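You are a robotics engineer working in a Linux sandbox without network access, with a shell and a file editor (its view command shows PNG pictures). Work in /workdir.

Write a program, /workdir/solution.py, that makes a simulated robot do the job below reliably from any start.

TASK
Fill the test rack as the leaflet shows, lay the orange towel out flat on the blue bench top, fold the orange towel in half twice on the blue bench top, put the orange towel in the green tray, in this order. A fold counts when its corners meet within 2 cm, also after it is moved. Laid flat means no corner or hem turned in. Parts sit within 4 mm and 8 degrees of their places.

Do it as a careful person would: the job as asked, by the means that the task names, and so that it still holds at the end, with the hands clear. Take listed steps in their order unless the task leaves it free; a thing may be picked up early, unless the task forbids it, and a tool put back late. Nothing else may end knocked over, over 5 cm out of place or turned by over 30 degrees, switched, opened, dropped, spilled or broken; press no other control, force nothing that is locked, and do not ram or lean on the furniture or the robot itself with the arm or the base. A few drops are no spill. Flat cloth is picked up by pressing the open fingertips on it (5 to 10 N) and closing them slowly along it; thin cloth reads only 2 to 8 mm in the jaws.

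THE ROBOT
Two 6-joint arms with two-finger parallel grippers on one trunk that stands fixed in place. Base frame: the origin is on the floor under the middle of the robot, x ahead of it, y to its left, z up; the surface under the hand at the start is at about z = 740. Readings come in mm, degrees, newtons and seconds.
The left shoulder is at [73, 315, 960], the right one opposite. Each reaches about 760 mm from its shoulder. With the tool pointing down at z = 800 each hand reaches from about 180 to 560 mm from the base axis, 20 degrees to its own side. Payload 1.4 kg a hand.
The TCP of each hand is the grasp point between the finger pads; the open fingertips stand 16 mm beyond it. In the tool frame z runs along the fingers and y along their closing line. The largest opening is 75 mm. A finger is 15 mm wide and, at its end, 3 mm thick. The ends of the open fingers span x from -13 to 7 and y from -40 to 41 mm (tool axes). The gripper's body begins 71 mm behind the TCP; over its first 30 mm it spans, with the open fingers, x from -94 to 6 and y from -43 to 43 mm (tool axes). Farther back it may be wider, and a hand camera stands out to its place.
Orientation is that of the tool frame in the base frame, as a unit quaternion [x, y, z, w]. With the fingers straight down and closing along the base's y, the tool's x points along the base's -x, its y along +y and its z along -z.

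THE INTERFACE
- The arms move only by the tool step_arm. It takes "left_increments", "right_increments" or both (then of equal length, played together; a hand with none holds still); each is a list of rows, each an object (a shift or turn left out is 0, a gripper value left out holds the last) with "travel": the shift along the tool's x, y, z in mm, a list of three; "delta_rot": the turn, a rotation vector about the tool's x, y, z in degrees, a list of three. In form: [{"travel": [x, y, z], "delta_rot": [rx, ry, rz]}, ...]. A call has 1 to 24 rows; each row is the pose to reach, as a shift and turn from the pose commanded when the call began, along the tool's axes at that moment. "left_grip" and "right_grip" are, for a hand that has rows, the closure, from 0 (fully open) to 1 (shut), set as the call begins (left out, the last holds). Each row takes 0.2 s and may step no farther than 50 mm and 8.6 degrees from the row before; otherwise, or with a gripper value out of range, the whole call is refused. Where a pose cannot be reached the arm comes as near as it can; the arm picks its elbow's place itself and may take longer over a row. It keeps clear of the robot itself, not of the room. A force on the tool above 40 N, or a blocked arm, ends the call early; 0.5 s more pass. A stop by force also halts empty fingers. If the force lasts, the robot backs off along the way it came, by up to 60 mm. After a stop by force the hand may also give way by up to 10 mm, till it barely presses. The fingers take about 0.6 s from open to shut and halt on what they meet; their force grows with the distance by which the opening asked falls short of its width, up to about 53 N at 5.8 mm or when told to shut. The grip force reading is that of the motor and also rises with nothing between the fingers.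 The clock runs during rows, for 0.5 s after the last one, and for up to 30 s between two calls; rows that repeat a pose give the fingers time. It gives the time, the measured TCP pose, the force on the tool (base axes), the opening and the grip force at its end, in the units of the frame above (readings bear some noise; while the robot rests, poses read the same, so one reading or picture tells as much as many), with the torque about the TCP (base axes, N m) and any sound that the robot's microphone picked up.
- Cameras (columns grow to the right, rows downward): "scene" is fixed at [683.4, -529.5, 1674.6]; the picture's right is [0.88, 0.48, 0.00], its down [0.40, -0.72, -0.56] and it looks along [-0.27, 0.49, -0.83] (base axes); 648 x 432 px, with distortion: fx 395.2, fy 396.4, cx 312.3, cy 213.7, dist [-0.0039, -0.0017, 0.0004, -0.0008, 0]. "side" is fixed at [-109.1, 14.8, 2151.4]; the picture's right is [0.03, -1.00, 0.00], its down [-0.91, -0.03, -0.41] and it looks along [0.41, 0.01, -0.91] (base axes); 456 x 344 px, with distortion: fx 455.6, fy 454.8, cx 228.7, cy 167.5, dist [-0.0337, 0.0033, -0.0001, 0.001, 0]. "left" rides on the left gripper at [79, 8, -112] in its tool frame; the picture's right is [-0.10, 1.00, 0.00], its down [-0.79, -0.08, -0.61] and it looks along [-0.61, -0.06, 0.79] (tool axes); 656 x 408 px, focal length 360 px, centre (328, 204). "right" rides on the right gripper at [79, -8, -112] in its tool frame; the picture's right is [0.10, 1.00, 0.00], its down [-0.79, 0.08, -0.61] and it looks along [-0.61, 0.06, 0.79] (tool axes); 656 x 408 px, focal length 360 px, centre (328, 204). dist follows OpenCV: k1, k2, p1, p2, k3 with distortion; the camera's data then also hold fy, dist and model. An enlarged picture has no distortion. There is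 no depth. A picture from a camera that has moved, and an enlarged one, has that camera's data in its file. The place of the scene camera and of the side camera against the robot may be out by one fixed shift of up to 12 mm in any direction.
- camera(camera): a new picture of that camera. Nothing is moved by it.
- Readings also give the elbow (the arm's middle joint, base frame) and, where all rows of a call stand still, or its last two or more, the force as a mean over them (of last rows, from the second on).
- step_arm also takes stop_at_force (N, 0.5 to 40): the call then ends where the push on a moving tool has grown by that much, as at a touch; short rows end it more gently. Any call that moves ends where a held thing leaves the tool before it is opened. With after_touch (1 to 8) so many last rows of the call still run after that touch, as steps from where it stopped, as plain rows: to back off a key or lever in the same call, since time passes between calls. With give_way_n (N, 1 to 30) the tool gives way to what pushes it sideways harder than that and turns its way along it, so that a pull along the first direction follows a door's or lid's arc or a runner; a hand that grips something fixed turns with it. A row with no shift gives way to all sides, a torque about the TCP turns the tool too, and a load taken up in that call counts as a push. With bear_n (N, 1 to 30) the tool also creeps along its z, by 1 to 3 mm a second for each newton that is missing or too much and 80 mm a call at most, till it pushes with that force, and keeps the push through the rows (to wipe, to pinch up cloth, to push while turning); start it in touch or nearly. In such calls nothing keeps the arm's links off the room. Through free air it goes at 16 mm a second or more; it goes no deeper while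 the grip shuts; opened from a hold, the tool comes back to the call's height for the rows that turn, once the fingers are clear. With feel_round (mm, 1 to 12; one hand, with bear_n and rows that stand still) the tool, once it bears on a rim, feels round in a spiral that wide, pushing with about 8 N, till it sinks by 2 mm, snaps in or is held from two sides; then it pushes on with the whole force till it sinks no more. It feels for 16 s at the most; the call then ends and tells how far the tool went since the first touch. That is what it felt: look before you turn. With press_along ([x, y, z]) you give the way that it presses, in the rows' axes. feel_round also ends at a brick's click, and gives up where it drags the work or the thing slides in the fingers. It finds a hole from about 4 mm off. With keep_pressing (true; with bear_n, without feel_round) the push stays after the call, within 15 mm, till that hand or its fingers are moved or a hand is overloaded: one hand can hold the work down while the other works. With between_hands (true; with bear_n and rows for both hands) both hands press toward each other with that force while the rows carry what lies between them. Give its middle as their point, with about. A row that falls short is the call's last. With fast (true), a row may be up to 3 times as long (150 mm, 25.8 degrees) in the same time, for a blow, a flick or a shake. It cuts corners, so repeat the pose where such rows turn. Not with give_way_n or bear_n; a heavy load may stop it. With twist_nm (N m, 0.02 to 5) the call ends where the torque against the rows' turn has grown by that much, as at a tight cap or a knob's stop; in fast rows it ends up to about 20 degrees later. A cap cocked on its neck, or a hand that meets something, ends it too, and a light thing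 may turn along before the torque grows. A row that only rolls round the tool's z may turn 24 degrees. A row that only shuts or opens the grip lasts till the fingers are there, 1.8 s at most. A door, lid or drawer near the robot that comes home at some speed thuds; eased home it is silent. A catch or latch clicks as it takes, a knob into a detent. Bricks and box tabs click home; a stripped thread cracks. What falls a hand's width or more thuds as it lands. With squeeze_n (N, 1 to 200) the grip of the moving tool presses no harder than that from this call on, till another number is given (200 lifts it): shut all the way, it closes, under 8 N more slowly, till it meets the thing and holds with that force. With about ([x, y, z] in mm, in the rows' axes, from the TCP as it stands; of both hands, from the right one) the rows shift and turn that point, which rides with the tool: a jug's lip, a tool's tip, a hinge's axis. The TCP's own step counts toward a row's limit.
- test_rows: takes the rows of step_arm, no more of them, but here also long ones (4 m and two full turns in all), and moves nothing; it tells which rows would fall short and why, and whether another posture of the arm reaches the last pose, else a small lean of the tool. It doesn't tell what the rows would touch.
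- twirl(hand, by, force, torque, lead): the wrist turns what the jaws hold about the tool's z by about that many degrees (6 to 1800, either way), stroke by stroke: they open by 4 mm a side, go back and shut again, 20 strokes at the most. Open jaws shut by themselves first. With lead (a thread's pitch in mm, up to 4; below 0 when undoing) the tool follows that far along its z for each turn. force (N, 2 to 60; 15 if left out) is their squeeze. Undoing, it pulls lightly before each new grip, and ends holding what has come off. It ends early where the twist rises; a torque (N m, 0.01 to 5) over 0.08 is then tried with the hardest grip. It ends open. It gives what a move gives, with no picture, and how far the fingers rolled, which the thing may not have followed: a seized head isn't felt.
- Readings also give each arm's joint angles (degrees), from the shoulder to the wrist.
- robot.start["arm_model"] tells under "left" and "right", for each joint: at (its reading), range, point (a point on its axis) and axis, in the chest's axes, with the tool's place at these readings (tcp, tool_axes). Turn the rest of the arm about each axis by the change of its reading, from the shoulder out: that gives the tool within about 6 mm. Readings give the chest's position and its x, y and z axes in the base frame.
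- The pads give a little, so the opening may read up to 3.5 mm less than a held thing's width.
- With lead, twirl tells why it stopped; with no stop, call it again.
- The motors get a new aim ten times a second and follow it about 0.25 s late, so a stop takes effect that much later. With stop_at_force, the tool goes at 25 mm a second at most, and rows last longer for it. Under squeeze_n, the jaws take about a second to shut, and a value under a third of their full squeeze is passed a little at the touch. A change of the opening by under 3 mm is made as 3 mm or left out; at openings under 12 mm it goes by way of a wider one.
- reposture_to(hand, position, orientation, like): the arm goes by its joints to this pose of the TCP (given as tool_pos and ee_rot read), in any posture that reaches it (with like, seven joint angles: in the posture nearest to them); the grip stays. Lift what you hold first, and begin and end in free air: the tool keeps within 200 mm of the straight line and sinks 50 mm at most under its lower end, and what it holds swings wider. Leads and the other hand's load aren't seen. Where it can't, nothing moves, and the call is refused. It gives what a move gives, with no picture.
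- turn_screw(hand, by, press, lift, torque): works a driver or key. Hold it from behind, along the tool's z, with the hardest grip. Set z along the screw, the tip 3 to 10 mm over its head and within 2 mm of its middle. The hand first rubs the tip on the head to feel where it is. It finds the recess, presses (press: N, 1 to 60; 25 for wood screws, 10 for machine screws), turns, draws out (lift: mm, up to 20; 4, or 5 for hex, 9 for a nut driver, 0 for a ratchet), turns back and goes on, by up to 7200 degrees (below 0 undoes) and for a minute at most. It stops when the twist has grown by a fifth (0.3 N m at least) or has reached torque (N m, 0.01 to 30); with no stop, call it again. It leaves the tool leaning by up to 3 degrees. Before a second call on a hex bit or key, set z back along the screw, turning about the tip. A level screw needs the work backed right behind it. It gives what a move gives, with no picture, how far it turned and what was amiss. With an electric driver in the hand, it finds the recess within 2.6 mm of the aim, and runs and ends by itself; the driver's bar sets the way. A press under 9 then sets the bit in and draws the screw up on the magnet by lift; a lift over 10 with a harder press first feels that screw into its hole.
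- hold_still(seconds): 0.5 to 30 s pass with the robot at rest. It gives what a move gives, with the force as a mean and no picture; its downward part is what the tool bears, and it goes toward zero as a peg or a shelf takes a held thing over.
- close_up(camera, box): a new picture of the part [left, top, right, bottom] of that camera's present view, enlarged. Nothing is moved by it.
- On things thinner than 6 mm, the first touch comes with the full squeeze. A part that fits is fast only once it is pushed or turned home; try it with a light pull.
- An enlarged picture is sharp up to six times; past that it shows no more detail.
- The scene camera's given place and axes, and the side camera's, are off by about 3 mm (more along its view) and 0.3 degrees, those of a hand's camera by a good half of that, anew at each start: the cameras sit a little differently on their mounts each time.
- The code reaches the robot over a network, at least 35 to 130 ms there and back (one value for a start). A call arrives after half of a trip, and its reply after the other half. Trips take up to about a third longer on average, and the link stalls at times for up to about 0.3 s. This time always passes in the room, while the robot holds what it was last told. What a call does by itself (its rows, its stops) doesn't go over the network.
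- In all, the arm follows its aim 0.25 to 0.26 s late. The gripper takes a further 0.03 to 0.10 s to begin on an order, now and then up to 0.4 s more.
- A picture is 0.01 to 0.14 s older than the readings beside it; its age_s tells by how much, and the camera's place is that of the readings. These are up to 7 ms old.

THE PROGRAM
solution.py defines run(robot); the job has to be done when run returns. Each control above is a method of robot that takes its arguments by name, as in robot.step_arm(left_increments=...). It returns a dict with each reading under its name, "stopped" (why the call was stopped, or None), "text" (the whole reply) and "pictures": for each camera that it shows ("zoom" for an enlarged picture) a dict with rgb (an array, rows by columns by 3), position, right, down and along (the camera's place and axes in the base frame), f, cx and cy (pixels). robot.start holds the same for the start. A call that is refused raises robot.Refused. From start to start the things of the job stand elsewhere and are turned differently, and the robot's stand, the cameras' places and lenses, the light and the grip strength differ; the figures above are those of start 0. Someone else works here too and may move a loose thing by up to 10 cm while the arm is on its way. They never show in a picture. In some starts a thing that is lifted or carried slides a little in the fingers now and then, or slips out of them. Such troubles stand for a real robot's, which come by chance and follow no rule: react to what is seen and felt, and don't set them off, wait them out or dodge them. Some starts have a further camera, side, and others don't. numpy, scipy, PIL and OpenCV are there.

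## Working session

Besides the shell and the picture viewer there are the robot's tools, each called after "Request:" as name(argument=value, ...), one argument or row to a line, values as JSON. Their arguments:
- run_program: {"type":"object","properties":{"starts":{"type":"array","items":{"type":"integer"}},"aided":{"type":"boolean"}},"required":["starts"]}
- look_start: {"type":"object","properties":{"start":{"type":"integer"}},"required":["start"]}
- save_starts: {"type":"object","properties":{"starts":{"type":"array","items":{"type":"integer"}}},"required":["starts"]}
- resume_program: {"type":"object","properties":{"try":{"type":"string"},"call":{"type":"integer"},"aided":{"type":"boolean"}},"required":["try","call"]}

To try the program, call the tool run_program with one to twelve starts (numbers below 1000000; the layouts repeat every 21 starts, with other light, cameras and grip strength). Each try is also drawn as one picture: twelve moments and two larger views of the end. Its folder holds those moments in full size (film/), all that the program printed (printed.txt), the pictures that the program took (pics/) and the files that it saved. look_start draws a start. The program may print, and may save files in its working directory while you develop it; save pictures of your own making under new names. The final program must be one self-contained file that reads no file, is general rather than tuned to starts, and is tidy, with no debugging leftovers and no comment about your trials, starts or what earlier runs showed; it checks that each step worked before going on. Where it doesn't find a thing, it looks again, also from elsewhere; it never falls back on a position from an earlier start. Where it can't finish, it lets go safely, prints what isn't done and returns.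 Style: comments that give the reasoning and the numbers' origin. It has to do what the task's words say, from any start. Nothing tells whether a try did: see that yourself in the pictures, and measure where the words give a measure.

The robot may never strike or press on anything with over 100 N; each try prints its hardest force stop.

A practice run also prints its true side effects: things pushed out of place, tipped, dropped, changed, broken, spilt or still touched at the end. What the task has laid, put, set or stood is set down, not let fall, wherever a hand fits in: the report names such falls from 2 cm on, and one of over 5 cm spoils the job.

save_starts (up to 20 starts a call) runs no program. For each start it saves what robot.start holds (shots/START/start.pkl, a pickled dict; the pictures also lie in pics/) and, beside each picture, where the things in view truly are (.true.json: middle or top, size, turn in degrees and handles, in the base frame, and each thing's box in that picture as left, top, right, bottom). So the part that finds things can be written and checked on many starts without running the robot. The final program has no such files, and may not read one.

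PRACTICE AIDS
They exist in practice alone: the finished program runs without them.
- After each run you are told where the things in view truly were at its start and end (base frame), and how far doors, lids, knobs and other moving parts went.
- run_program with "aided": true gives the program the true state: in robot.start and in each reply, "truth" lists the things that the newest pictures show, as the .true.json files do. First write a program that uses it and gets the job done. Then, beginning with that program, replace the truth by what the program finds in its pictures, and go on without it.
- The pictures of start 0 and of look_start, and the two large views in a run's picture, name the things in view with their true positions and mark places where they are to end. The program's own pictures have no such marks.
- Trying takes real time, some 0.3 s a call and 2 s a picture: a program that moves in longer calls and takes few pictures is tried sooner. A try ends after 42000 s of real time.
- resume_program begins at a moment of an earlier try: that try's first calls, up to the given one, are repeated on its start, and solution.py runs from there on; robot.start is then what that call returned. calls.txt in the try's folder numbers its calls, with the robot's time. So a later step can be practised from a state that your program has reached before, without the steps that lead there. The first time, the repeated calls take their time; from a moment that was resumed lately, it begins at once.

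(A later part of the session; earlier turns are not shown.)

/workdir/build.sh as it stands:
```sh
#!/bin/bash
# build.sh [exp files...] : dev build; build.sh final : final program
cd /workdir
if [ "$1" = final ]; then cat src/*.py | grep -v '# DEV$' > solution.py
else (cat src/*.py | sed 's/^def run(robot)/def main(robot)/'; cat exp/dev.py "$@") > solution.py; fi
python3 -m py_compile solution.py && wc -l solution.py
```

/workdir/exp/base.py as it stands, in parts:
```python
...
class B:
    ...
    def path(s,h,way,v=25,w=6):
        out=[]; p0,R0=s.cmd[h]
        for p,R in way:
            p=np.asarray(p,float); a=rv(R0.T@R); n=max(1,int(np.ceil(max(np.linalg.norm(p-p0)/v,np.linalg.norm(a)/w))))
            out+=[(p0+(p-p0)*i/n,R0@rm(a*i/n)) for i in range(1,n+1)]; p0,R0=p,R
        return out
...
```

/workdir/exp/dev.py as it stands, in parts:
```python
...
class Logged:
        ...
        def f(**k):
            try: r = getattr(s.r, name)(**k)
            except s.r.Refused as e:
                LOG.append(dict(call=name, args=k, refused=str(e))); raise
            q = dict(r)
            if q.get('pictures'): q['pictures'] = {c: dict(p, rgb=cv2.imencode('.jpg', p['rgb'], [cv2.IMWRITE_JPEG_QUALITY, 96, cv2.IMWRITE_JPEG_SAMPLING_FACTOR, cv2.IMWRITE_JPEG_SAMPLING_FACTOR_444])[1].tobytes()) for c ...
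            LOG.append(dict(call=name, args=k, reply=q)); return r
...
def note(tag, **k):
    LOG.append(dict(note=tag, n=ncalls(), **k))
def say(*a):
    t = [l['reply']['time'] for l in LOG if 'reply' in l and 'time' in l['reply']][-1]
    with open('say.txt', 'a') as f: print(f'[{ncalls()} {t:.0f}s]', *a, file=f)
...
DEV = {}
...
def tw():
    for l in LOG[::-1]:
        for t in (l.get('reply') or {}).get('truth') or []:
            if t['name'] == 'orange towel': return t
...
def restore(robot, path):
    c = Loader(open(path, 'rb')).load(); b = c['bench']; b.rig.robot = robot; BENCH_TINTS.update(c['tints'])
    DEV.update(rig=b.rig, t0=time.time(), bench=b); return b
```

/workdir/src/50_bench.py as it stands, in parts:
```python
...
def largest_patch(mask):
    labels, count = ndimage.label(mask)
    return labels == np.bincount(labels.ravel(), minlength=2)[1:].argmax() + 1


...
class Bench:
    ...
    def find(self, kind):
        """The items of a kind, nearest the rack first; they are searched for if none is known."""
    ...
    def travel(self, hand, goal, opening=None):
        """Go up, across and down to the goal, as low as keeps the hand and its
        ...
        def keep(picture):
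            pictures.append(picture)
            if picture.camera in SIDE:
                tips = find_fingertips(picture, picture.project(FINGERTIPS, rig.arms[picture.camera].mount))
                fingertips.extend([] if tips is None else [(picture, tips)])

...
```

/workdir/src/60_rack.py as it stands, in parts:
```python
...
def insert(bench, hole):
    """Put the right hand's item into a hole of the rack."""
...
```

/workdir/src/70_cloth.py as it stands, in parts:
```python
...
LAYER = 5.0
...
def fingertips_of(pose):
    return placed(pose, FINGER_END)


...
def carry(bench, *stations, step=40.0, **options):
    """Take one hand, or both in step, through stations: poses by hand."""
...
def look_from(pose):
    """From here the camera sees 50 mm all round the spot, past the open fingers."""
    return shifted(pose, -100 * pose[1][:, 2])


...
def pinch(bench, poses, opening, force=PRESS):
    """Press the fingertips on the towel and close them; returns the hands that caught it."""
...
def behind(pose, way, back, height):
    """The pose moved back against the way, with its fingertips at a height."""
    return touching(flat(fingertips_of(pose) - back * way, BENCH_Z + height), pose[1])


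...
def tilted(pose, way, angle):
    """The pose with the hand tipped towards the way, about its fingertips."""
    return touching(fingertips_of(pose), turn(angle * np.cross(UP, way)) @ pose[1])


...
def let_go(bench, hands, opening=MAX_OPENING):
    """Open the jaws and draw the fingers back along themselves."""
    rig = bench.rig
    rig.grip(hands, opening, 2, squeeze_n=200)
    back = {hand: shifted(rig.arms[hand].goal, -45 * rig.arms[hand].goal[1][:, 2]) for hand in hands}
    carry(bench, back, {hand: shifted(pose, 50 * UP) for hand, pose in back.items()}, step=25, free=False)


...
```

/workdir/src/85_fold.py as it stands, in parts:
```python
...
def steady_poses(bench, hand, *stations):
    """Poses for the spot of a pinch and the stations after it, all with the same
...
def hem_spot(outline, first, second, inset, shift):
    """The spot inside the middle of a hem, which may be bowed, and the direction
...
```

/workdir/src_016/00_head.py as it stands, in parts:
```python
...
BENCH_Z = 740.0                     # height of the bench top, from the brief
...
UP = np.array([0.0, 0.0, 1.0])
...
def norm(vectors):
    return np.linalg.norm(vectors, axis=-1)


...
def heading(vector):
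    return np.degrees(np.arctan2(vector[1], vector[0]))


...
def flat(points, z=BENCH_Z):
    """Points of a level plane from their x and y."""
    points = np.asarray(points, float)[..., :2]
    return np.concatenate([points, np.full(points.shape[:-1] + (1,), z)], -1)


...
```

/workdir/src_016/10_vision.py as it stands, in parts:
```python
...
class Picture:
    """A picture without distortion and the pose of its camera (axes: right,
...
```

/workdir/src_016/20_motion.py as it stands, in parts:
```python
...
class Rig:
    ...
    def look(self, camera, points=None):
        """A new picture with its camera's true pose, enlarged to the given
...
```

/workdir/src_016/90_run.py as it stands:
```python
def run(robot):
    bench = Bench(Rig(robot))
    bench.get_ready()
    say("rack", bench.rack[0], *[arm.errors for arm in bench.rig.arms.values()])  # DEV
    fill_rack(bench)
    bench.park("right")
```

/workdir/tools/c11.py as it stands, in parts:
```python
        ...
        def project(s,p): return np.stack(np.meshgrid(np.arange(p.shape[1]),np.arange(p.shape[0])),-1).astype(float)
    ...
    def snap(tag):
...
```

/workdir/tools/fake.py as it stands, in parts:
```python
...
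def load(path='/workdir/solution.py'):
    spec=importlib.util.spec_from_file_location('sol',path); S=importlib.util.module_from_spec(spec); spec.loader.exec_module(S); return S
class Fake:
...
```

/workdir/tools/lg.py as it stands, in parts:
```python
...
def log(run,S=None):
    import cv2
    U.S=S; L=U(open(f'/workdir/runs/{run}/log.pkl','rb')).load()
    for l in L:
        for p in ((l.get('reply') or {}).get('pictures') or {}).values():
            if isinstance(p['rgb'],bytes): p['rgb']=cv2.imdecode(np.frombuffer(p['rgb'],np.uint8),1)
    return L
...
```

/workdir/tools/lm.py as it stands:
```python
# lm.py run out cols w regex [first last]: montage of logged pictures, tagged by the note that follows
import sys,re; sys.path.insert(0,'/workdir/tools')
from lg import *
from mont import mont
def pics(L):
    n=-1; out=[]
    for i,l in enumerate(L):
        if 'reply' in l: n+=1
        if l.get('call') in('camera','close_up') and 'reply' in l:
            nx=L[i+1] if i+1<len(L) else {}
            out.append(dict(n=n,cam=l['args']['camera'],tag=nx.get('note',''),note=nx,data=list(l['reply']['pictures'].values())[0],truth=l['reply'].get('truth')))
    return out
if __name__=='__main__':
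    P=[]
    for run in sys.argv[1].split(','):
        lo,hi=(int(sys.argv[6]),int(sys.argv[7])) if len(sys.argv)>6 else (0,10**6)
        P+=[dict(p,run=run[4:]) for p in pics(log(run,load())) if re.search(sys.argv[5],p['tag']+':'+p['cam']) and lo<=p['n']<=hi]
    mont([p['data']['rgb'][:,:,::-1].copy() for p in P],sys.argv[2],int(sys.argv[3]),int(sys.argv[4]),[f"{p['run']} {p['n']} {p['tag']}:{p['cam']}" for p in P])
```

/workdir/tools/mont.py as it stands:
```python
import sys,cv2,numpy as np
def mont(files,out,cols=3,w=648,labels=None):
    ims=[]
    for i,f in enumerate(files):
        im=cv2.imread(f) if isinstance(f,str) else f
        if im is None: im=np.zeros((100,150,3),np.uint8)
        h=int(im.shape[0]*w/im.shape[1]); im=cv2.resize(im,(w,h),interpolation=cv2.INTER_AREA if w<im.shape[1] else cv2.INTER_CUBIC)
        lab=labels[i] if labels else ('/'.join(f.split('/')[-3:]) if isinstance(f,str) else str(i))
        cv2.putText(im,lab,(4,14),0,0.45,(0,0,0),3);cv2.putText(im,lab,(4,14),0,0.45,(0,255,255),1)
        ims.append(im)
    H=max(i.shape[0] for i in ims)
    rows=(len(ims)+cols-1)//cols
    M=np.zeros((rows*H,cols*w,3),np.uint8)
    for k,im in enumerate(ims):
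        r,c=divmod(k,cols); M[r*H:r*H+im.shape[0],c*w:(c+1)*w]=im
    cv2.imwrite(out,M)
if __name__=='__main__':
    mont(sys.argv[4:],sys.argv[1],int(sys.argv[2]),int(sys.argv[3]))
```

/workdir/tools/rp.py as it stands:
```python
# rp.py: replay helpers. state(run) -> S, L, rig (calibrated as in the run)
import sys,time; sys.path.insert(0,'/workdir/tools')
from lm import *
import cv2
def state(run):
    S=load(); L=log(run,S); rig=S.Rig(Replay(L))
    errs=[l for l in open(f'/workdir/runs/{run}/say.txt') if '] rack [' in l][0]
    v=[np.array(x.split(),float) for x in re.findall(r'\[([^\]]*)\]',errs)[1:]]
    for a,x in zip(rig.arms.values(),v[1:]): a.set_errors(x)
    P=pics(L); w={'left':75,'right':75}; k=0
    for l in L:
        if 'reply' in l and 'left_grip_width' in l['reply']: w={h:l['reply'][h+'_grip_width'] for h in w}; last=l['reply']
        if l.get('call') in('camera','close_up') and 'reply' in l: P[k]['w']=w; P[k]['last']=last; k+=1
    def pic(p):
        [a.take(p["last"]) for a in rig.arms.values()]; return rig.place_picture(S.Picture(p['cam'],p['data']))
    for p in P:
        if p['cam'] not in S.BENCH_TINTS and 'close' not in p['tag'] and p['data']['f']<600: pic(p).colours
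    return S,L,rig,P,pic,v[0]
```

View /workdir/v/p.png

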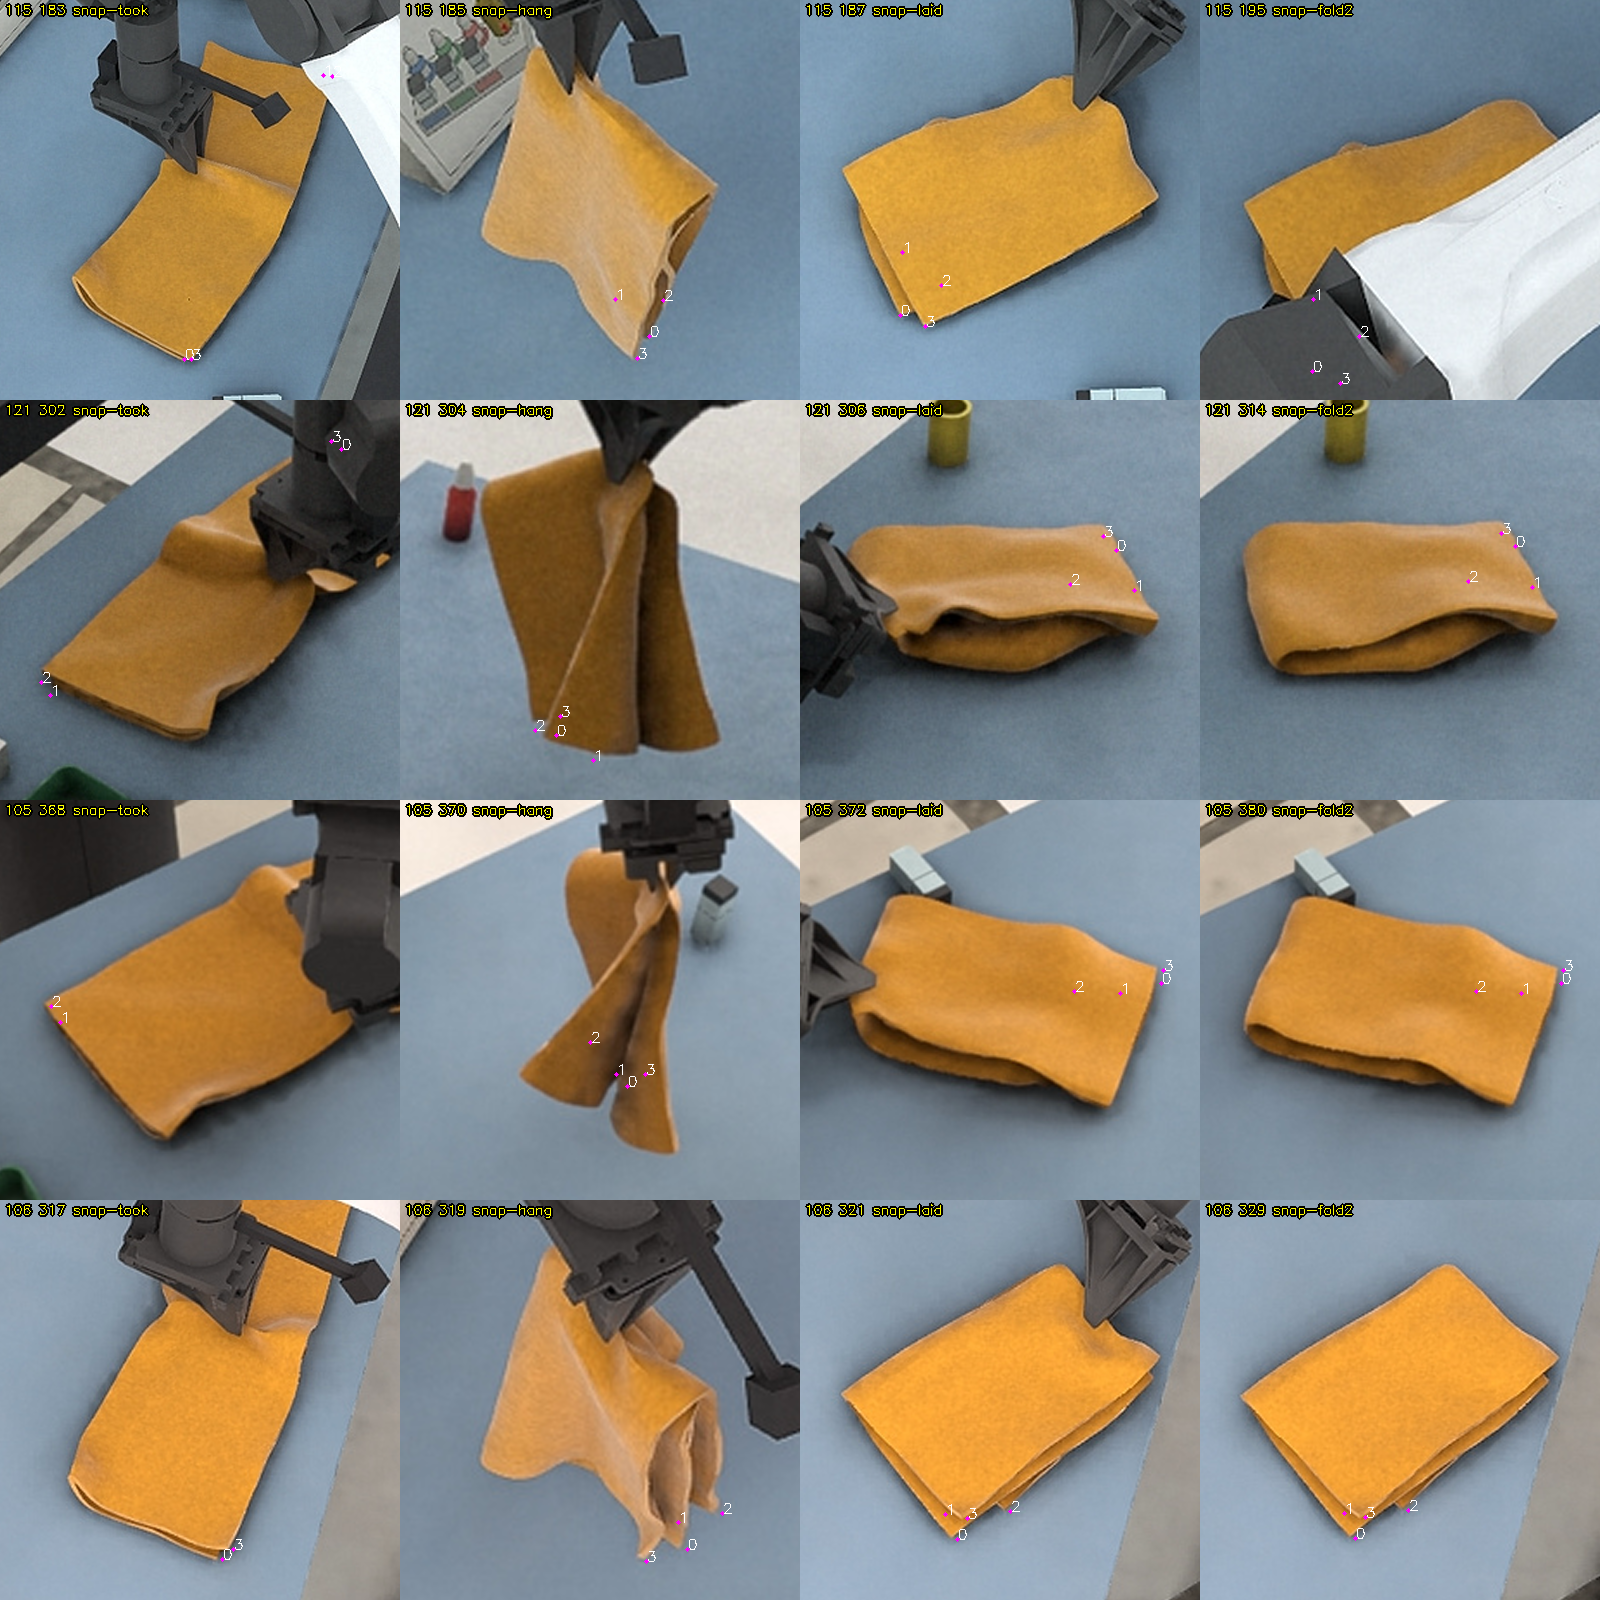

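```bash
cd /workdir
python3 - <<'E'
import re
s=open('exp/dev.py').read()
s=s.replace("DEV.update(rig=b.rig, t0=time.time(), bench=b); return b","DEV.update(rig=b.rig, t0=time.time(), bench=b, cp=c); return b")
open('exp/dev.py','w').write(s)
E
cat tools/c11.py | head -70; cat tools/fake.py | head -60; sed -n 1,200p src/50_bench.py
```

```text
from rp import *
# kinematic dry run of exp/t5 with synthetic outlines: c11.py LAYOUTS
from fake import Fake
import traceback,os,u
os.makedirs('/tmp/fake',exist_ok=True)
for s in map(int,sys.argv[1:]):
    os.chdir('/workdir'); S,L,rig,P,pic,r=state(f'009_start{s}'); b=S.Bench(rig); b.rack=(r,S.rot_z(0))
    n=int(re.findall(r'\[(\d+) \d+s\] items',open(f'runs/009_start{s}/say.txt').read())[0]); os.chdir('/tmp/fake')
    for p in P:
        if p['n']<=n and p['data']['f']<600: b.note_furniture(pic(p))
    b.place_leaflet(); tray=(S.flat(r+[185,-20,0]),np.eye(3)); b.tray=(tray,S.TRAY_HALF,10); S.see_tray=lambda b:tray; S.truth=lambda n:0
    place=S.work_place(b); print('==',s,place,tray[0],'leaflet',b.leaflet[0][0])
    b.racked={hole:S.Item(kind,(S.flat(hole,-22),np.eye(3))) for kind,hole in S.STEPS}
    S.note=lambda *a,**k:None
    o0=S.Outline(b).add(pic([p for p in P if p['cam']=='scene'][0]))
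    f=Fake(s,S); rig.robot=f; S.ncalls=lambda:0; S.tw=lambda:dict(own_corners=np.zeros((4,3)),lies_open=0)
    S.keep=lambda *a,**k:None
    for h in S.SIDE: rig.jump(h,S.PARKED[h])
    S.holds_cloth=lambda a:True; cur=[o0.border]; real=S.Outline.add
    class Pic:
        def project(s,p): return np.stack(np.meshgrid(np.arange(p.shape[1]),np.arange(p.shape[0])),-1).astype(float)
        def sees(s,p): return np.ones(p.shape[:2],bool)
    def add(self,_,in_the_open=False):
        m=cv2.fillPoly(np.zeros(S.PLAN.shape[:2],np.float32),[np.int32((np.array(cur[0])[:,:2]-S.PLAN[0,0])[:,::-1]/2)],1); p=Pic(); p.colours=dict(orange=m,bench=1-m,green=0*m); p.smooth=np.ones(m.shape+(3,),np.float32); return real(self,p)
    S.Outline.add=add; rig.look=lambda *a:Pic()
    def show(tag): print('  ',tag,[(np.int32(S.fingertips_of(a.goal)).tolist(),round(np.degrees(np.arccos(min(1,-a.goal[1][2,2]))))) for a in rig.arms.values()],round(S.arms_apart({h:a.goal for h,a in rig.arms.items()})),[round(b.room(h,a.goal,0)) for h,a in rig.arms.items()],round(f.t))
    def rect(c,a,d,yaw=0): return c[:2]+(np.array([(-1,-1),(1,-1),(1,1),(-1,1)])*[a/2,d/2])@S.rot_z(yaw)[:2,:2].T
    stage=[0]; mode=['']; opens=[0]; done=[0]
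    def say(*a):
        w=a[0].split()[0]
        if w in('FOLD1','FOLD2','MOVE','OPEN','REFINE'): mode[0]=w; mode[1:]=a[1:]; stage[0]=0; opens[0]+=w=='OPEN'
        if w in('FOLD1','FOLD2','MOVE','OPEN','REFINE','TROUBLE','tips'): print(*a)
        if w=='TROUBLE':
            if 'beyond the left' in str(a[1]): done[0]+=1
            else: raise SystemExit
    S.say=say
    def snap(tag):
        if tag in('hang','laid','took'): show(tag)
        l,rr=[S.fingertips_of(a.goal)[:2] for a in rig.arms.values()]
        if tag=='laid':
            stage[0]+=1
            if mode[0]=='OPEN' and done[0]: done[0]+=1; cur[0]=rect(place,200,300)
            elif mode[0]=='OPEN' and stage[0]==1: cur[0]=l+np.array([(0,20),(70,-330),(0,-440),(-70,-330)])
            elif mode[0]=='OPEN' and stage[0]==2: cur[0]=l+np.array([(0,20),(0,-450),(-210,-290),(0,-10)])
            elif mode[0]=='OPEN': cur[0]=rect(place,240,385)
            elif mode[0]=='REFINE': cur[0]=rect(place,275,395)
            elif mode[0]=='FOLD1': cur[0]=rect(np.array([l[0]-55,place[1]]),140,395)
            elif mode[0]=='FOLD2': cur[0]=rect(l+S.rot_z(-35)[:2,:2]@[68-mode[1],85],140,200,-35)
            elif mode[0]=='MOVE': cur[0]=rect(rr+[0,85],140,200); done[0]+=1
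    S.snap=snap; S.DEV.update(bench=b,t0=time.time(),limit=1e9); S.late=lambda:done[0]>=2
    try: S.towel(b)
    except (Exception,SystemExit): print(traceback.format_exc()[-700:])
    print(f.t)
# smoke test: fake.py START  (kinematic robot, stale pictures)
import sys,os,importlib.util,numpy as np
sys.path.insert(0,'/workdir/tools')
import u
from scipy.spatial.transform import Rotation as Ro
def load(path='/workdir/solution.py'):
    spec=importlib.util.spec_from_file_location('sol',path); S=importlib.util.module_from_spec(spec); spec.loader.exec_module(S); return S
class Fake:
    class Refused(Exception): pass
    def __init__(s,i,S):
        s.S=S; s.start=u.start(i); s.start['truth']=u.truth(i); s.t=0; s.n=0
        s.p={h:(np.array(s.start[h+'_tool_pos']),Ro.from_quat(s.start[h+'_ee_rot']).as_matrix()) for h in ('left','right')}
        s.m={h:S.compose(S.inverse(s.p[h]),S.Picture(h,s.start['pictures'][h]).read_pose) for h in s.p}; s.w={h:75. for h in s.p}
    def rep(s):
        r=dict(time=s.t,stopped=None,text='',pictures={})
        for h,(p,R) in s.p.items(): r.update({h+'_tool_pos':p.tolist(),h+'_ee_rot':Ro.from_matrix(R).as_quat().tolist(),h+'_grip_width':s.w[h],h+'_ft_force':[0,0,0],h+'_gripper_force':0})
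        return r
    def reposture_to(s,hand,position,orientation,like=None):
        s.p[hand]=(np.array(position),Ro.from_quat(orientation).as_matrix()); s.t+=1.5; return s.rep()
    def step_arm(s,**k):
        for h in s.p:
            rows=k.get(h+'_increments')
            if not rows: continue
            assert 1<=len(rows)<=24; p0,R0=s.p[h]; a,b=np.zeros(3),np.eye(3)
            for r in rows:
                t,R=np.array(r['travel']),Ro.from_rotvec(r['delta_rot'],degrees=True).as_matrix()
                assert np.linalg.norm(t-a)<=50 and np.degrees(Ro.from_matrix(R@b.T).magnitude())<=8.6; a,b=t,R
            s.p[h]=(p0+R0@a,R0@b); n=len(rows)
            if h+'_grip' in k: assert 0<=k[h+'_grip']<=1; s.w[h]=75*(1-k[h+'_grip'])
        s.t+=.2*n+.6; return s.rep()
    def pic(s,c):
        d=dict(s.start['pictures'][c])
        if c in s.p:
            p,R=s.S.compose(s.p[c],s.m[c]); d.update(position=p,right=R[:,0],down=R[:,1],along=R[:,2])
        return d
    def camera(s,camera): return dict(pictures={camera:s.pic(camera)},text='')
    def close_up(s,camera,box): return dict(pictures={'zoom':s.pic(camera)},text='')
    def hold_still(s,seconds): s.t+=seconds; return s.rep()
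if __name__=='__main__':
    S=load(); os.makedirs('/tmp/fake',exist_ok=True); os.chdir('/tmp/fake')
    if os.path.exists('say.txt'): os.remove('say.txt')
    f=Fake(int(sys.argv[1]),S); S.run(f); print('time',f.t,'calls',S.ncalls())
# ---------------------------------------------------------------- the bench

CELL = 5.0
CELLS = grid((100, 1100), (-750, 950), CELL)    # the map covers more than the arms reach
PARKED = {hand: (np.array([230.0, 560 * side, 1000]), tool_axes(55 * side)) for hand, side in SIDE.items()}
RACK_BOX = np.array([[*-RACK_HALF, BENCH_Z - RACK_TOP], [*RACK_HALF, 0]])
RACK_CORNERS = flat(RACK_HALF * [(-1, -1), (-1, 1), (1, 1), (1, -1)], 0)
TRAY_HALF, TRAY_TOP = np.array([100.0, 125.0]), BENCH_Z + 30    # measured in pictures
LEAFLET_HEIGHT, LEAFLET_SLOPE = 275.0, 0.2   # it stands like a tent, its front leaning back


def cell_of(points):
    index = np.rint((np.asarray(points)[..., :2] - CELLS[0, 0]) / CELL).astype(int)
    return tuple(np.moveaxis(np.clip(index, 0, np.array(CELLS.shape[:2]) - 1), -1, 0))


def largest_patch(mask):
    labels, count = ndimage.label(mask)
    return labels == np.bincount(labels.ravel(), minlength=2)[1:].argmax() + 1


def on_map(picture, colour, z=BENCH_Z):
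    """The cells at which a picture shows this colour, at the height z."""
    points = flat(CELLS, z)
    return (sample(picture.colours[colour], picture.project(points)) > 0.5) & picture.sees(points)


@functools.cache
def viewpoints(hand):
    """Poses above the bench from which a hand may look at it."""
    poses = [(at_height(shoulder(hand) + radius * rot_z(swing_angle)[:, 0], z), tool_axes(swing_angle + roll, lean))
             for swing_angle in SIDE[hand] * np.arange(-70, 51, 12) for radius in (230, 300, 370, 440, 510)
             for z in (900, 960, 1020, 1090) for roll in range(-90, 91, 30) for lean in (0, 15, 30, 45)]
    poses = [pose for pose in poses if within_range(joints_for(hand, pose), 6) and joints_for(hand, pose)[1] > -25]
    return np.array([pose[0] for pose in poses]), np.array([pose[1] for pose in poses])


class Bench:
    """What is known of the things on the bench, and moves that keep off them."""

    def __init__(self, rig):
        self.rig = rig
        self.rack = None
        self.items = []         # standing loose
        self.racked = {}        # by their holes, with their poses in the rack's frame
        self.tray = None        # the pose of its middle, half its sides, the thickness of its wall
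        # The pose of the middle of the leaflet's front foot, and half its width.
        # Until the far part of the bench has been seen, all of it counts as taken.
        self.leaflet = (np.array([570, 0, BENCH_Z]), np.eye(3)), 900
        self.blue, self.green, self.towel = np.zeros((3,) + CELLS.shape[:2], bool)

    # -- looking

    @property
    def top(self):
        """The cells of the bench top: the hull of the blue that has been seen."""
        cells = np.argwhere(largest_patch(ndimage.binary_opening(self.blue, iterations=3)))
        top = np.zeros(self.blue.shape, np.uint8)
        return cv2.fillConvexPoly(top, cv2.convexHull(np.int32(cells[:, ::-1])), 1) > 0

    def note_furniture(self, picture):
        """Add a picture to the maps of the bench, the tray and the towel."""
        self.blue |= on_map(picture, "bench")
        self.green |= on_map(picture, "green", BENCH_Z + 3) & on_map(picture, "green", TRAY_TOP - 3)
        self.towel = (self.towel | on_map(picture, "orange")) & ~on_map(picture, "bench")
        if self.green.sum() * CELL ** 2 > 10000:
            cells = CELLS[largest_patch(self.green)]
            self.tray = (flat(cells.min(0) + cells.max(0), 2 * BENCH_Z) / 2, np.eye(3)), np.ptp(cells, axis=0) / 2 + CELL, np.inf

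    def tray_distance(self, points):
        pose, half, wall = self.tray
        beside = abs(placed(inverse(pose), points)[..., :2]) - half
        beside = np.maximum(norm(np.maximum(beside, 0)), -beside.max(-1) - wall)
        return np.hypot(beside, np.maximum(points[..., 2] - TRAY_TOP, 0))

    def place_leaflet(self):
        """The leaflet stands on the largest part of the top that no picture shows bare."""
        covered = self.top & ~ndimage.binary_opening(self.blue) & ~ndimage.binary_dilation(self.towel | self.green)
        covered = largest_patch(ndimage.binary_opening(covered & (CELLS[..., 0] > 450), iterations=5))
        if covered.any():
            front = CELLS[covered.argmax(0), range(covered.shape[1])][covered.any(0)]
            axes = rot_z(-np.degrees(np.arctan(np.median(np.divide(*(front[10:] - front[:-10]).T)))))
            local = flat(CELLS[covered]) @ axes
            foot = local[local[:, 0] < local[:, 0].min() + 100]
            low, high = foot.min(0) - CELL, foot.max(0) + CELL
            self.leaflet = (axes @ [low[0], (low[1] + high[1]) / 2, BENCH_Z], axes), (high[1] - low[1]) / 2 + 10

    def leaflet_distance(self, points):
        local = placed(inverse(self.leaflet[0]), points)
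        local[..., 0] -= LEAFLET_SLOPE * np.maximum(local[..., 2], 0)
        return box_distance(local, np.array([[0, -self.leaflet[1], -99], [999, self.leaflet[1], LEAFLET_HEIGHT]]))

    def note_items(self, picture):
        """Bring the list of loose items up to date; returns those in this picture."""
        near = (norm(flat(CELLS) - picture.pose[0]) < 2.0 * (picture.pose[0][2] - BENCH_Z)) & picture.sees(flat(CELLS, 775))
        near &= ndimage.binary_dilation(self.top, iterations=2)
        if not near.any():
            return []
        found = find_items(picture, grid(*zip(CELLS[near].min(0), CELLS[near].max(0) + CELL), 2.5))
        found = [item for item in found if near[cell_of(item.place)]
                 and box_distance(placed(inverse(self.rack), item.place), RACK_BOX) > 5]

        def stale(old):
            axis = old.place + np.outer([0.5, 0.9], old.kind.height * UP)
            gone = (sample(picture.colours["bench"], picture.project([axis])) > 0.5) & picture.sees(axis[None])
            return gone.all() or any(norm(new.place - old.place) < 18 or old.kind is new.kind is not VIAL
                                     for new in found)

        self.items = [old for old in self.items if not stale(old)] + found
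        return found

    def views(self, hand, points, farthest, flattest):
        """For each of the hand's viewpoints, which of the points it shows from
        no farther than `farthest` and no flatter than the angle `flattest`."""
        arm, (places, axes) = self.rig.arms[hand], viewpoints(hand)
        rays = points - (places + axes @ arm.true_mount[0])[:, None]
        pixels = arm.view.project(rays @ (axes @ arm.true_mount[1]), (np.zeros(3), np.eye(3)))
        return (arm.view.shows(pixels, 15) & (sample(arm.view.hidden, pixels) == 0) & (norm(rays) < farthest)
                & (-unit(rays)[..., 2] > np.sin(np.radians(flattest))))

    def go_to_view(self, hand, scores):
        """Go to the best of the hand's viewpoints that is clear; returns its number."""
        places, axes = viewpoints(hand)
        for best in np.argsort(-scores)[:min(400, (scores > 0).sum())]:
            pose = places[best], axes[best]
            if self.rig.arms[hand].reaches(pose, 2) and self.room(hand, pose) > 35:
                self.travel(hand, pose, MAX_OPENING)
                return best
        return None

    def scan(self, hand, points, farthest, flattest, count):
        """Pictures from up to `count` viewpoints that between them show the points."""
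        seen, wanted = self.views(hand, points, farthest, flattest), np.ones(len(points))
        for _ in range(count):
            distance = norm(viewpoints(hand)[0] - self.rig.arms[hand].goal[0])
            best = self.go_to_view(hand, seen @ wanted - 1.5 - distance / 100)
            if best is None:
                return
            yield self.rig.look(hand)
            wanted[seen[best]] *= 0.15      # a thing at the picture's border may have been missed

    def survey(self, hand, done):
        """Look over the part of the bench within the hand's reach, view by
        view, until done() or all has been seen."""
        within = (norm(CELLS - shoulder(hand)[:2]) < 640) & (CELLS[..., 1] * SIDE[hand] > -60)
        points = flat(CELLS[::6, ::6][(self.top & within)[::6, ::6]], BENCH_Z + 30)
        for picture in self.scan(hand, points, 560, 42, 8):
            note("survey")  # DEV
            self.note_furniture(picture)
            self.note_items(picture)
            if done():
                return

    def find(self, kind):
        """The items of a kind, nearest the rack first; they are searched for if none is known."""
        def known():
            return [item for item in self.items if item.kind is kind]

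        for hand in ("left", "right", "left"):
            if not known():
                self.park(OTHER[hand])
                self.survey(hand, known)
        if not known():
            raise Trouble(f"no {kind.name} is to be seen")
        return sorted(known(), key=lambda item: norm(item.place - self.rack[0]))

    def see_rack(self, picture, rack=None):
        """The rack's pose as a hand's picture shows it, or None if it is not
        about where it is expected."""
        rack, view, held = rack or self.rack, picture.copy(), self.rig.arms[picture.camera].held
        frames = [(rack, item) for item in self.racked.values()]
        for frame, item in frames + ([] if held is None else [(self.rig.arms[picture.camera].pose, held)]):
            for part in item.kind.parts:
                view.hide(placed(compose(frame, item.pose), part), 0.5)
        rack, good = fit_rack(view, rack, (6, 3, 1.2), (6, 6, 2, 0.4, 0.4, 1))
        seen = view.sees(placed(rack, [RACK_POINTS])).sum()
        say("  rack", good.sum(), seen, rack[0] - self.rack[0])  # DEV
        return rack if good.sum() > max(25, 0.45 * seen) else None

    def shows_home(self, picture, rack, hole):
        """Whether the picture shows the top of a racked item where it belongs,
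        by its outline and its colour; over an empty hole each is half right at most."""
        kind, pose = self.racked[hole].kind, compose(rack, self.racked[hole].pose)
        pose, quality = fit_item(picture, kind.top, pose, [1.5, 1.5, 0.5, 0, 0, 0], (3, 2, 1))
        colour, (marks, _) = next(iter(kind.marks.items()))
        marks = placed((pose[0], rot_z(heading(picture.pose[0] - pose[0]))), [m for m in marks if m[2] > 30])
        marked = sample(picture.colours[colour], picture.project([marks])).mean()
        say("racked", kind.name, round(quality, 2), round(marked, 2))  # DEV
        return quality + 0.5 * marked > 0.88

    def review_rack(self):
        """Look at the rack from above, since it may have been moved, and strike
        off the items that two pictures do not show home in it."""
        self.park("left")
        around = placed(self.rack, np.concatenate([RACK_CORNERS * size for size in ([1, 1, 1], [3.5, 1, 1], [1, 2.1, 1])]))
        shown = self.views("right", around, 600, 45).sum(1).astype(float)
        doubted, looks = list(self.racked), 0
        for _ in range(5):
            best = self.go_to_view("right", shown)
            if best is None:
```

```bash
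cd /workdir; cat > exp/lab.py <<'E'

def corners(): return np.array(tw()['own_corners'])
def tips_of(hand): return fingertips_of(DEV['rig'].arms[hand].pose)
def m(tag, hand, way, order, pic=True):
    "corners bottom to top: along the trailing direction, across, height; from the fingertips"
    rig = DEV['rig']; c = DEV.get('mid', np.array([400, 130, 830.]))
    rig.look(list(rig.fixed)[0], c + np.array([(x, y, z) for x in (-130, 130) for y in (-200, 200) for z in (-90, 130)])); note('snap-' + tag)
    c = corners()[list(order)]; t = tips_of(hand) if hand else c[2]; d = c - t
    q = np.c_[-d @ way, d @ np.cross(UP, way), c[:, 2] - 740]
    e = [round(norm((c[a] - c[b])[:2])) for a, b in ((0, 1), (1, 2), (2, 3), (3, 0), (0, 2), (1, 3))]
    say(f'{tag:8s}', 'u', np.int32(q[:, 0]), 'v', np.int32(q[:, 1]), 'z', np.int32(q[:, 2]), 'd', e, 'w', hand and rig.arms[hand].width, 'tip', np.int32(t), 'open', tw()['lies_open'], 'wall', int(time.time() - DEV['t0']))
def go(bench, hand, *poses, step=30, **k): carry(bench, *({hand: p} for p in poses), step=step, free=False, **k)
def lay(bench, hand, end, way, order, pre, last, length=205, run=250, marks=(), tag=''):
    "end: upright pose at the end"
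    low = fingertips_of(end)[2] - BENCH_Z
    def station(part): return tilted(behind(end, way, run * (1 - part), length - (length - low) * part * (0.35 + 0.65 * part)), way, pre + (last - pre) * part)
    go(bench, hand, tilted(behind(end, way, run + 20, length + 30), way, pre)); m('hang' + tag, hand, way, order)
    parts = np.linspace(0, 1, 15); k = 0
    for mark in list(marks) + [1]:
        n = (parts <= mark + 1e-6).sum(); go(bench, hand, *map(station, parts[k:n])); k = n; m(f'lay{mark}' + tag, hand, way, order)
def lift(bench, hand, end, way, length=205):
    go(bench, hand, behind(end, way, 60, 130), behind(end, way, 170, length + 35))
def begin(robot, path):
    bench = restore(robot, '/workdir/runs/' + path); DEV['base'] = int(path.split('cp')[1][:-4]); snap('begin'); return bench, DEV['cp'].get('o')
E
cat > exp/x1.py <<'E'
def main(robot):
    bench, o = begin(robot, '017_start115/cp175.pkl'); h = 'left'; order = (3, 0, 1, 2)
    spot, inward = hem_spot(o, *o.corners()[[3, 0]], 32, 0 * Y)
    pose, end = steady_poses(bench, h, (flat(spot, BENCH_Z + 2 * LAYER), heading(inward)), (flat([spot[0] + 20, 260], BENCH_Z + 30), 0))
    bench.travel(h, look_from(pose), 75); pinch(bench, {h: pose}, 56, 9); m('took', h, Y, order)
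    go(bench, h, behind(pose, Y, 0, 235))
    lay(bench, h, end, Y, order, 0, 0, marks=(0.15, 0.3, 0.6))
    lift(bench, h, end, Y)
    lay(bench, h, end, Y, order, 60, 60, marks=(0.3,), tag='t60')
    let_go(bench, [h], 40); m('free', None, Y, order); keep('fold2')
E
cat > tools/dry.py <<'E'
# dry.py LAYOUT: kinematic dry run of a resumed experiment
import sys,os; sys.path.insert(0,'/workdir/tools')
from fake import *
import pickle,traceback
S=load(); os.makedirs('/tmp/fake',exist_ok=True); f=Fake(int(sys.argv[1])%21,S); os.chdir('/tmp/fake')
if os.path.exists('say.txt'): os.remove('say.txt')
real=S.restore; T=[None]
def restore(robot,path):
    b=real(robot,path); f.p={h:a.aim for h,a in b.rig.arms.items()}; n=int(path.split('cp')[1][:-4])
    for l in open(os.path.dirname(path)+'/say.txt'):
        if ' snap ' in l: T[0]=eval(l[l.find('[['):l.find(']]')+2]) if int(l[1:].split()[0])+BASE<=n or T[0] is None else T[0]
    return b
BASE=int(sys.argv[2]) if len(sys.argv)>2 else 0
S.restore=restore; S.tw=lambda:dict(own_corners=T[0],lies_open=0); S.holds_cloth=lambda a:True; S.keep=lambda *a,**k:0
S.run(f); print(''.join(l[:150].rstrip()+'\n' for l in open('say.txt') if 'press' not in l or 'File' in l)[-2500:], f.t)
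E
./build.sh exp/lab.py exp/x1.py && python3 tools/dry.py 115
```

```text
2373 solution.py
[1 0s] snap begin [[320, 292, 743], [309, -104, 743], [296, -103, 747], [312, 292, 748]] 0 w [74.7, 56.3] wall 0
[1 0s] hem [ 296. -100.] [312.  291.6] bow -18 true [[320, 292, 743], [309, -104, 743], [296, -103, 747], [312, 292, 748]]
[6 12s]   closed [('left', 0.0, 0)]
[8 14s] took     u [-202 -202  193  192] v [11  3 14 27] z [8 3 3 7] d [8, 396, 13, 395, 396, 396] w 0.0 tip [323  89 773] open 0 wall 0
[11 19s] hang     u [-304 -304   91   90] v [25 17 28 41] z [8 3 3 7] d [8, 396, 13, 395, 396, 396] w 0.0 tip [337 -12 975] open 0 wall 0
[13 22s] lay0.15  u [-243 -243  152  151] v [29 21 32 45] z [8 3 3 7] d [8, 396, 13, 395, 396, 396] w 0.0 tip [341  48 937] open 0 wall 0
[15 23s] lay0.3   u [-207 -207  188  187] v [28 20 31 44] z [8 3 3 7] d [8, 396, 13, 395, 396, 396] w 0.0 tip [340  84 921] open 0 wall 0
[17 26s] lay0.6   u [-136 -136  259  258] v [28 20 31 44] z [8 3 3 7] d [8, 396, 13, 395, 396, 396] w 0.0 tip [340 155 875] open 0 wall 0
[19 28s] lay1     u [-28 -28 367 366] v [23 15 26 39] z [8 3 3 7] d [8, 396, 13, 395, 396, 396] w 0.0 tip [335 263 766] open 0 wall 0
[22 35s] hangt60  u [-300 -300   95   94] v [27 19 30 43] z [8 3 3 7] d [8, 396, 13, 395, 396, 396] w 0.0 tip [339  -8 970] open 0 wall 0
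[24 38s] lay0.3t60 u [-208 -208  187  186] v [23 15 26 39] z [8 3 3 7] d [8, 396, 13, 395, 396, 396] w 0.0 tip [335  83 913] open 0 wall 0
[26 41s] lay1t60  u [-28 -28 367 366] v [28 20 31 44] z [8 3 3 7] d [8, 396, 13, 395, 396, 396] w 0.0 tip [340 263 767] open 0 wall 0
[29 45s] free     u [-396 -396    0   -1] v [ -3 -11   0  13] z [8 3 3 7] d [8, 396, 13, 395, 396, 396] w None tip [ 309 -104  743] open 0 wall 0
 44.6
```

Request:
resume_program(
  try="017_start115",
  call=175,
  aided=true,
)

```text
start 115: the program ran to its end; ended at 405 s after 28 calls; force stops 0; side effects: kit acidity on the floor; kit vial on the floor; kit ammonia on the floor; kit nitrite on the floor; kit vial on the floor; kit cup on the floor; picture: runs/018_start115/film.png
truly, at the start (base frame, mm): acidity test bottle middle [225.0, 126.0, 776.0], turned -117.0 degrees; sample vial middle [259.0, 460.0, 770.0], turned 159.0 degrees; ammonia test bottle middle [340.0, 409.0, 776.0], turned -32.0 degrees; sample vial middle [253.0, 317.0, 770.0], turned 8.0 degrees; nitrite test bottle middle [441.0, 515.0, 776.0], turned 59.0 degrees; sample vial middle [461.0, 207.0, 770.0], turned 161.0 degrees; sample cup middle [351.0, 296.0, 765.0], turned 107.0 degrees; orange towel middle [511.0, 342.0, 761.0], its own corners [[515.0, 373.0, 743.0], [585.0, 258.0, 743.0], [536.0, 230.0, 759.0], [428.0, 428.0, 743.0]], 29% lying open; blue bench top top [565.0, 40.0, 740.0], turned -90.0 degrees; green tray top [480.0, -300.0, 744.0], turned -90.0 degrees; test rack middle [295.0, -280.0, 754.0], turned -90.0 degrees; towel tray middle [480.0, -300.0, 755.0], turned -90.0 degrees
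truly, at the end (base frame, mm): acidity test bottle middle [159.0, 604.0, 13.0], turned -86.0 degrees; sample vial middle [185.0, 653.0, 10.0], turned -20.0 degrees; ammonia test bottle middle [-143.0, 687.0, 13.0], turned -31.0 degrees; sample vial middle [256.0, 318.0, 750.0], turned 23.0 degrees; nitrite test bottle middle [-1250.0, 315.0, 13.0], turned -166.0 degrees; sample vial middle [116.0, 642.0, 10.0], turned 50.0 degrees; sample cup middle [370.0, 801.0, 17.0], turned -156.0 degrees; orange towel middle [374.0, 175.0, 757.0], its own corners [[318.0, 79.0, 743.0], [317.0, 73.0, 748.0], [296.0, 90.0, 751.0], [309.0, 121.0, 745.0]], 26% lying open; blue bench top top [565.0, 40.0, 740.0], turned -90.0 degrees; green tray top [480.0, -300.0, 744.0], turned -90.0 degrees; test rack middle [295.0, -280.0, 754.0], turned -90.0 degrees; towel tray middle [480.0, -300.0, 755.0], turned -90.0 degrees
```

```bash
cd /workdir; cut -c1-200 runs/018_start115/say.txt; python3 - <<'E'
import sys; sys.path.insert(0,'tools')
E
sed -n 1,40p tools/rp.py
```

```text
[1 360s] snap begin [[320, 292, 743], [309, -104, 743], [296, -103, 747], [312, 292, 748]] 0.5 w [74.7, 56.3] wall 0
[1 360s] hem [ 296. -100.] [312.  291.6] bow -18 true [[320, 292, 743], [309, -104, 743], [296, -103, 747], [312, 292, 748]]
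[3 367s]   press [('left', 4.6, 9, array([ 0.5, -0.1,  6.8]))]
[4 369s]   press [('left', 8.1, 9, array([-2.2,  2.6,  9.3]))]
[5 372s]   closed [('left', 10.3, 33.5)]
[7 374s] took     u [-165 -171  179  177] v [23 16 21 33] z [5 3 3 7] d [9, 351, 12, 343, 345, 349] w 8.3 tip [317  93 763] open 0.45 wall 94
[10 379s] hang     u [-25   1   5  16] v [19 18 25 39] z [68 50 50 62] d [27, 8, 18, 47, 32, 26] w 8.3 tip [336  -7 974] open 0.09 wall 143
[12 381s] lay0.15  u [-30  -2   0  11] v [19 25 34 47] z [19  5  4 15] d [29, 9, 18, 50, 34, 26] w 8.3 tip [339  45 928] open 0.1 wall 162
[14 383s] lay0.3   u [-11  28  36  35] v [13 28 40 48] z [3 3 3 8] d [43, 14, 8, 59, 55, 21] w 8.3 tip [340  80 914] open 0.12 wall 178
[16 385s] lay0.6   u [ 69 103 112 112] v [22 29 40 49] z [3 3 4 9] d [35, 14, 9, 51, 47, 22] w 8.3 tip [339 152 870] open 0.18 wall 198
[18 388s] lay1     u [128 161 169 167] v [39 44 54 63] z [ 3  3  5 11] d [33, 13, 9, 46, 44, 20] w 8.3 tip [338 260 769] open 0.25 wall 228
[21 395s] hangt60  u [-39   1   4  14] v [-1 34 38 59] z [54 42 44 70] d [55, 5, 23, 81, 59, 28] w 7.2 tip [340  -7 964] open 0.11 wall 311
[23 398s] lay0.3t60 u [-10  36  45  26] v [-12  20  26  38] z [ 3  3  4 12] d [57, 11, 22, 63, 68, 21] w 7.2 tip [337  85 909] open 0.13 wall 338
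[25 401s] lay1t60  u [140 182 187 170] v [31 22 23 44] z [ 5  3  8 11] d [43, 5, 27, 33, 48, 25] w 7.0 tip [340 261 770] open 0.25 wall 385
[28 404s] free     u [-48  -6   0 -17] v [ 8 -1  0 21] z [ 5  3  8 11] d [43, 6, 27, 34, 49, 25] w None tip [317  73 748] open 0.26 wall 415
[28 404s] CHECKPOINT fold2
# rp.py: replay helpers. state(run) -> S, L, rig (calibrated as in the run)
import sys,time; sys.path.insert(0,'/workdir/tools')
from lm import *
import cv2
def state(run):
    S=load(); L=log(run,S); rig=S.Rig(Replay(L))
    errs=[l for l in open(f'/workdir/runs/{run}/say.txt') if '] rack [' in l][0]
    v=[np.array(x.split(),float) for x in re.findall(r'\[([^\]]*)\]',errs)[1:]]
    for a,x in zip(rig.arms.values(),v[1:]): a.set_errors(x)
    P=pics(L); w={'left':75,'right':75}; k=0
    for l in L:
        if 'reply' in l and 'left_grip_width' in l['reply']: w={h:l['reply'][h+'_grip_width'] for h in w}; last=l['reply']
        if l.get('call') in('camera','close_up') and 'reply' in l: P[k]['w']=w; P[k]['last']=last; k+=1
    def pic(p):
        [a.take(p["last"]) for a in rig.arms.values()]; return rig.place_picture(S.Picture(p['cam'],p['data']))
    for p in P:
        if p['cam'] not in S.BENCH_TINTS and 'close' not in p['tag'] and p['data']['f']<600: pic(p).colours
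    return S,L,rig,P,pic,v[0]
```

```bash
cd /workdir; cat > tools/e3.py <<'E'
# e3.py rundir tagregex cols w: crops round the towel with the true corners, for resumed runs
import sys; sys.path.insert(0,'/workdir/tools')
from lm import *
import cv2,os
os.chdir('/workdir'); S=load(); ims=[];lab=[]
for run in sys.argv[1].split(','):
    import glob; run=os.path.basename(glob.glob(f'runs/{run}*')[0])
    for p in pics(log(run,S)):
        if not re.search(sys.argv[2],p['tag']+':'+p['cam']): continue
        t=[t for t in p['truth'] or [] if t['name']=='orange towel']; q=S.Picture(p['cam'],p['data']); q.pose=q.read_pose
        hsv=cv2.cvtColor(q.rgb,cv2.COLOR_RGB2HSV); mk=S.largest_patch((abs(hsv[...,0]-17.)<9)&(hsv[...,1]>110)); ys,xs=np.nonzero(mk)
        if not len(ys): continue
        c=np.array([xs.min()+xs.max(),ys.min()+ys.max()])/2; h=max(np.ptp(xs),np.ptp(ys))*.6+8; k=200/h
        im=cv2.warpAffine(q.rgb[:,:,::-1],np.array([[k,0,200-k*c[0]],[0,k,200-k*c[1]]]),(400,400),flags=cv2.INTER_CUBIC)
        for i,x in enumerate(q.project(np.array(t[0]['own_corners'])) if t and p['cam'] not in S.SIDE else []):
            xy=tuple(np.int32((x-c)*k+200).tolist()); cv2.circle(im,xy,2,(255,0,255),-1); cv2.putText(im,str(i),xy,0,.5,(255,255,255))
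        ims.append(im); lab.append(f"{run[:3]} {p['n']} {p['tag']}")
mont(ims,'v/p.png',int(sys.argv[3]),int(sys.argv[4]),lab)
E
python3 tools/e3.py 018 'snap-(took|hang|lay0.3|lay1|free)' 4 400
```

```text
(no output)
```

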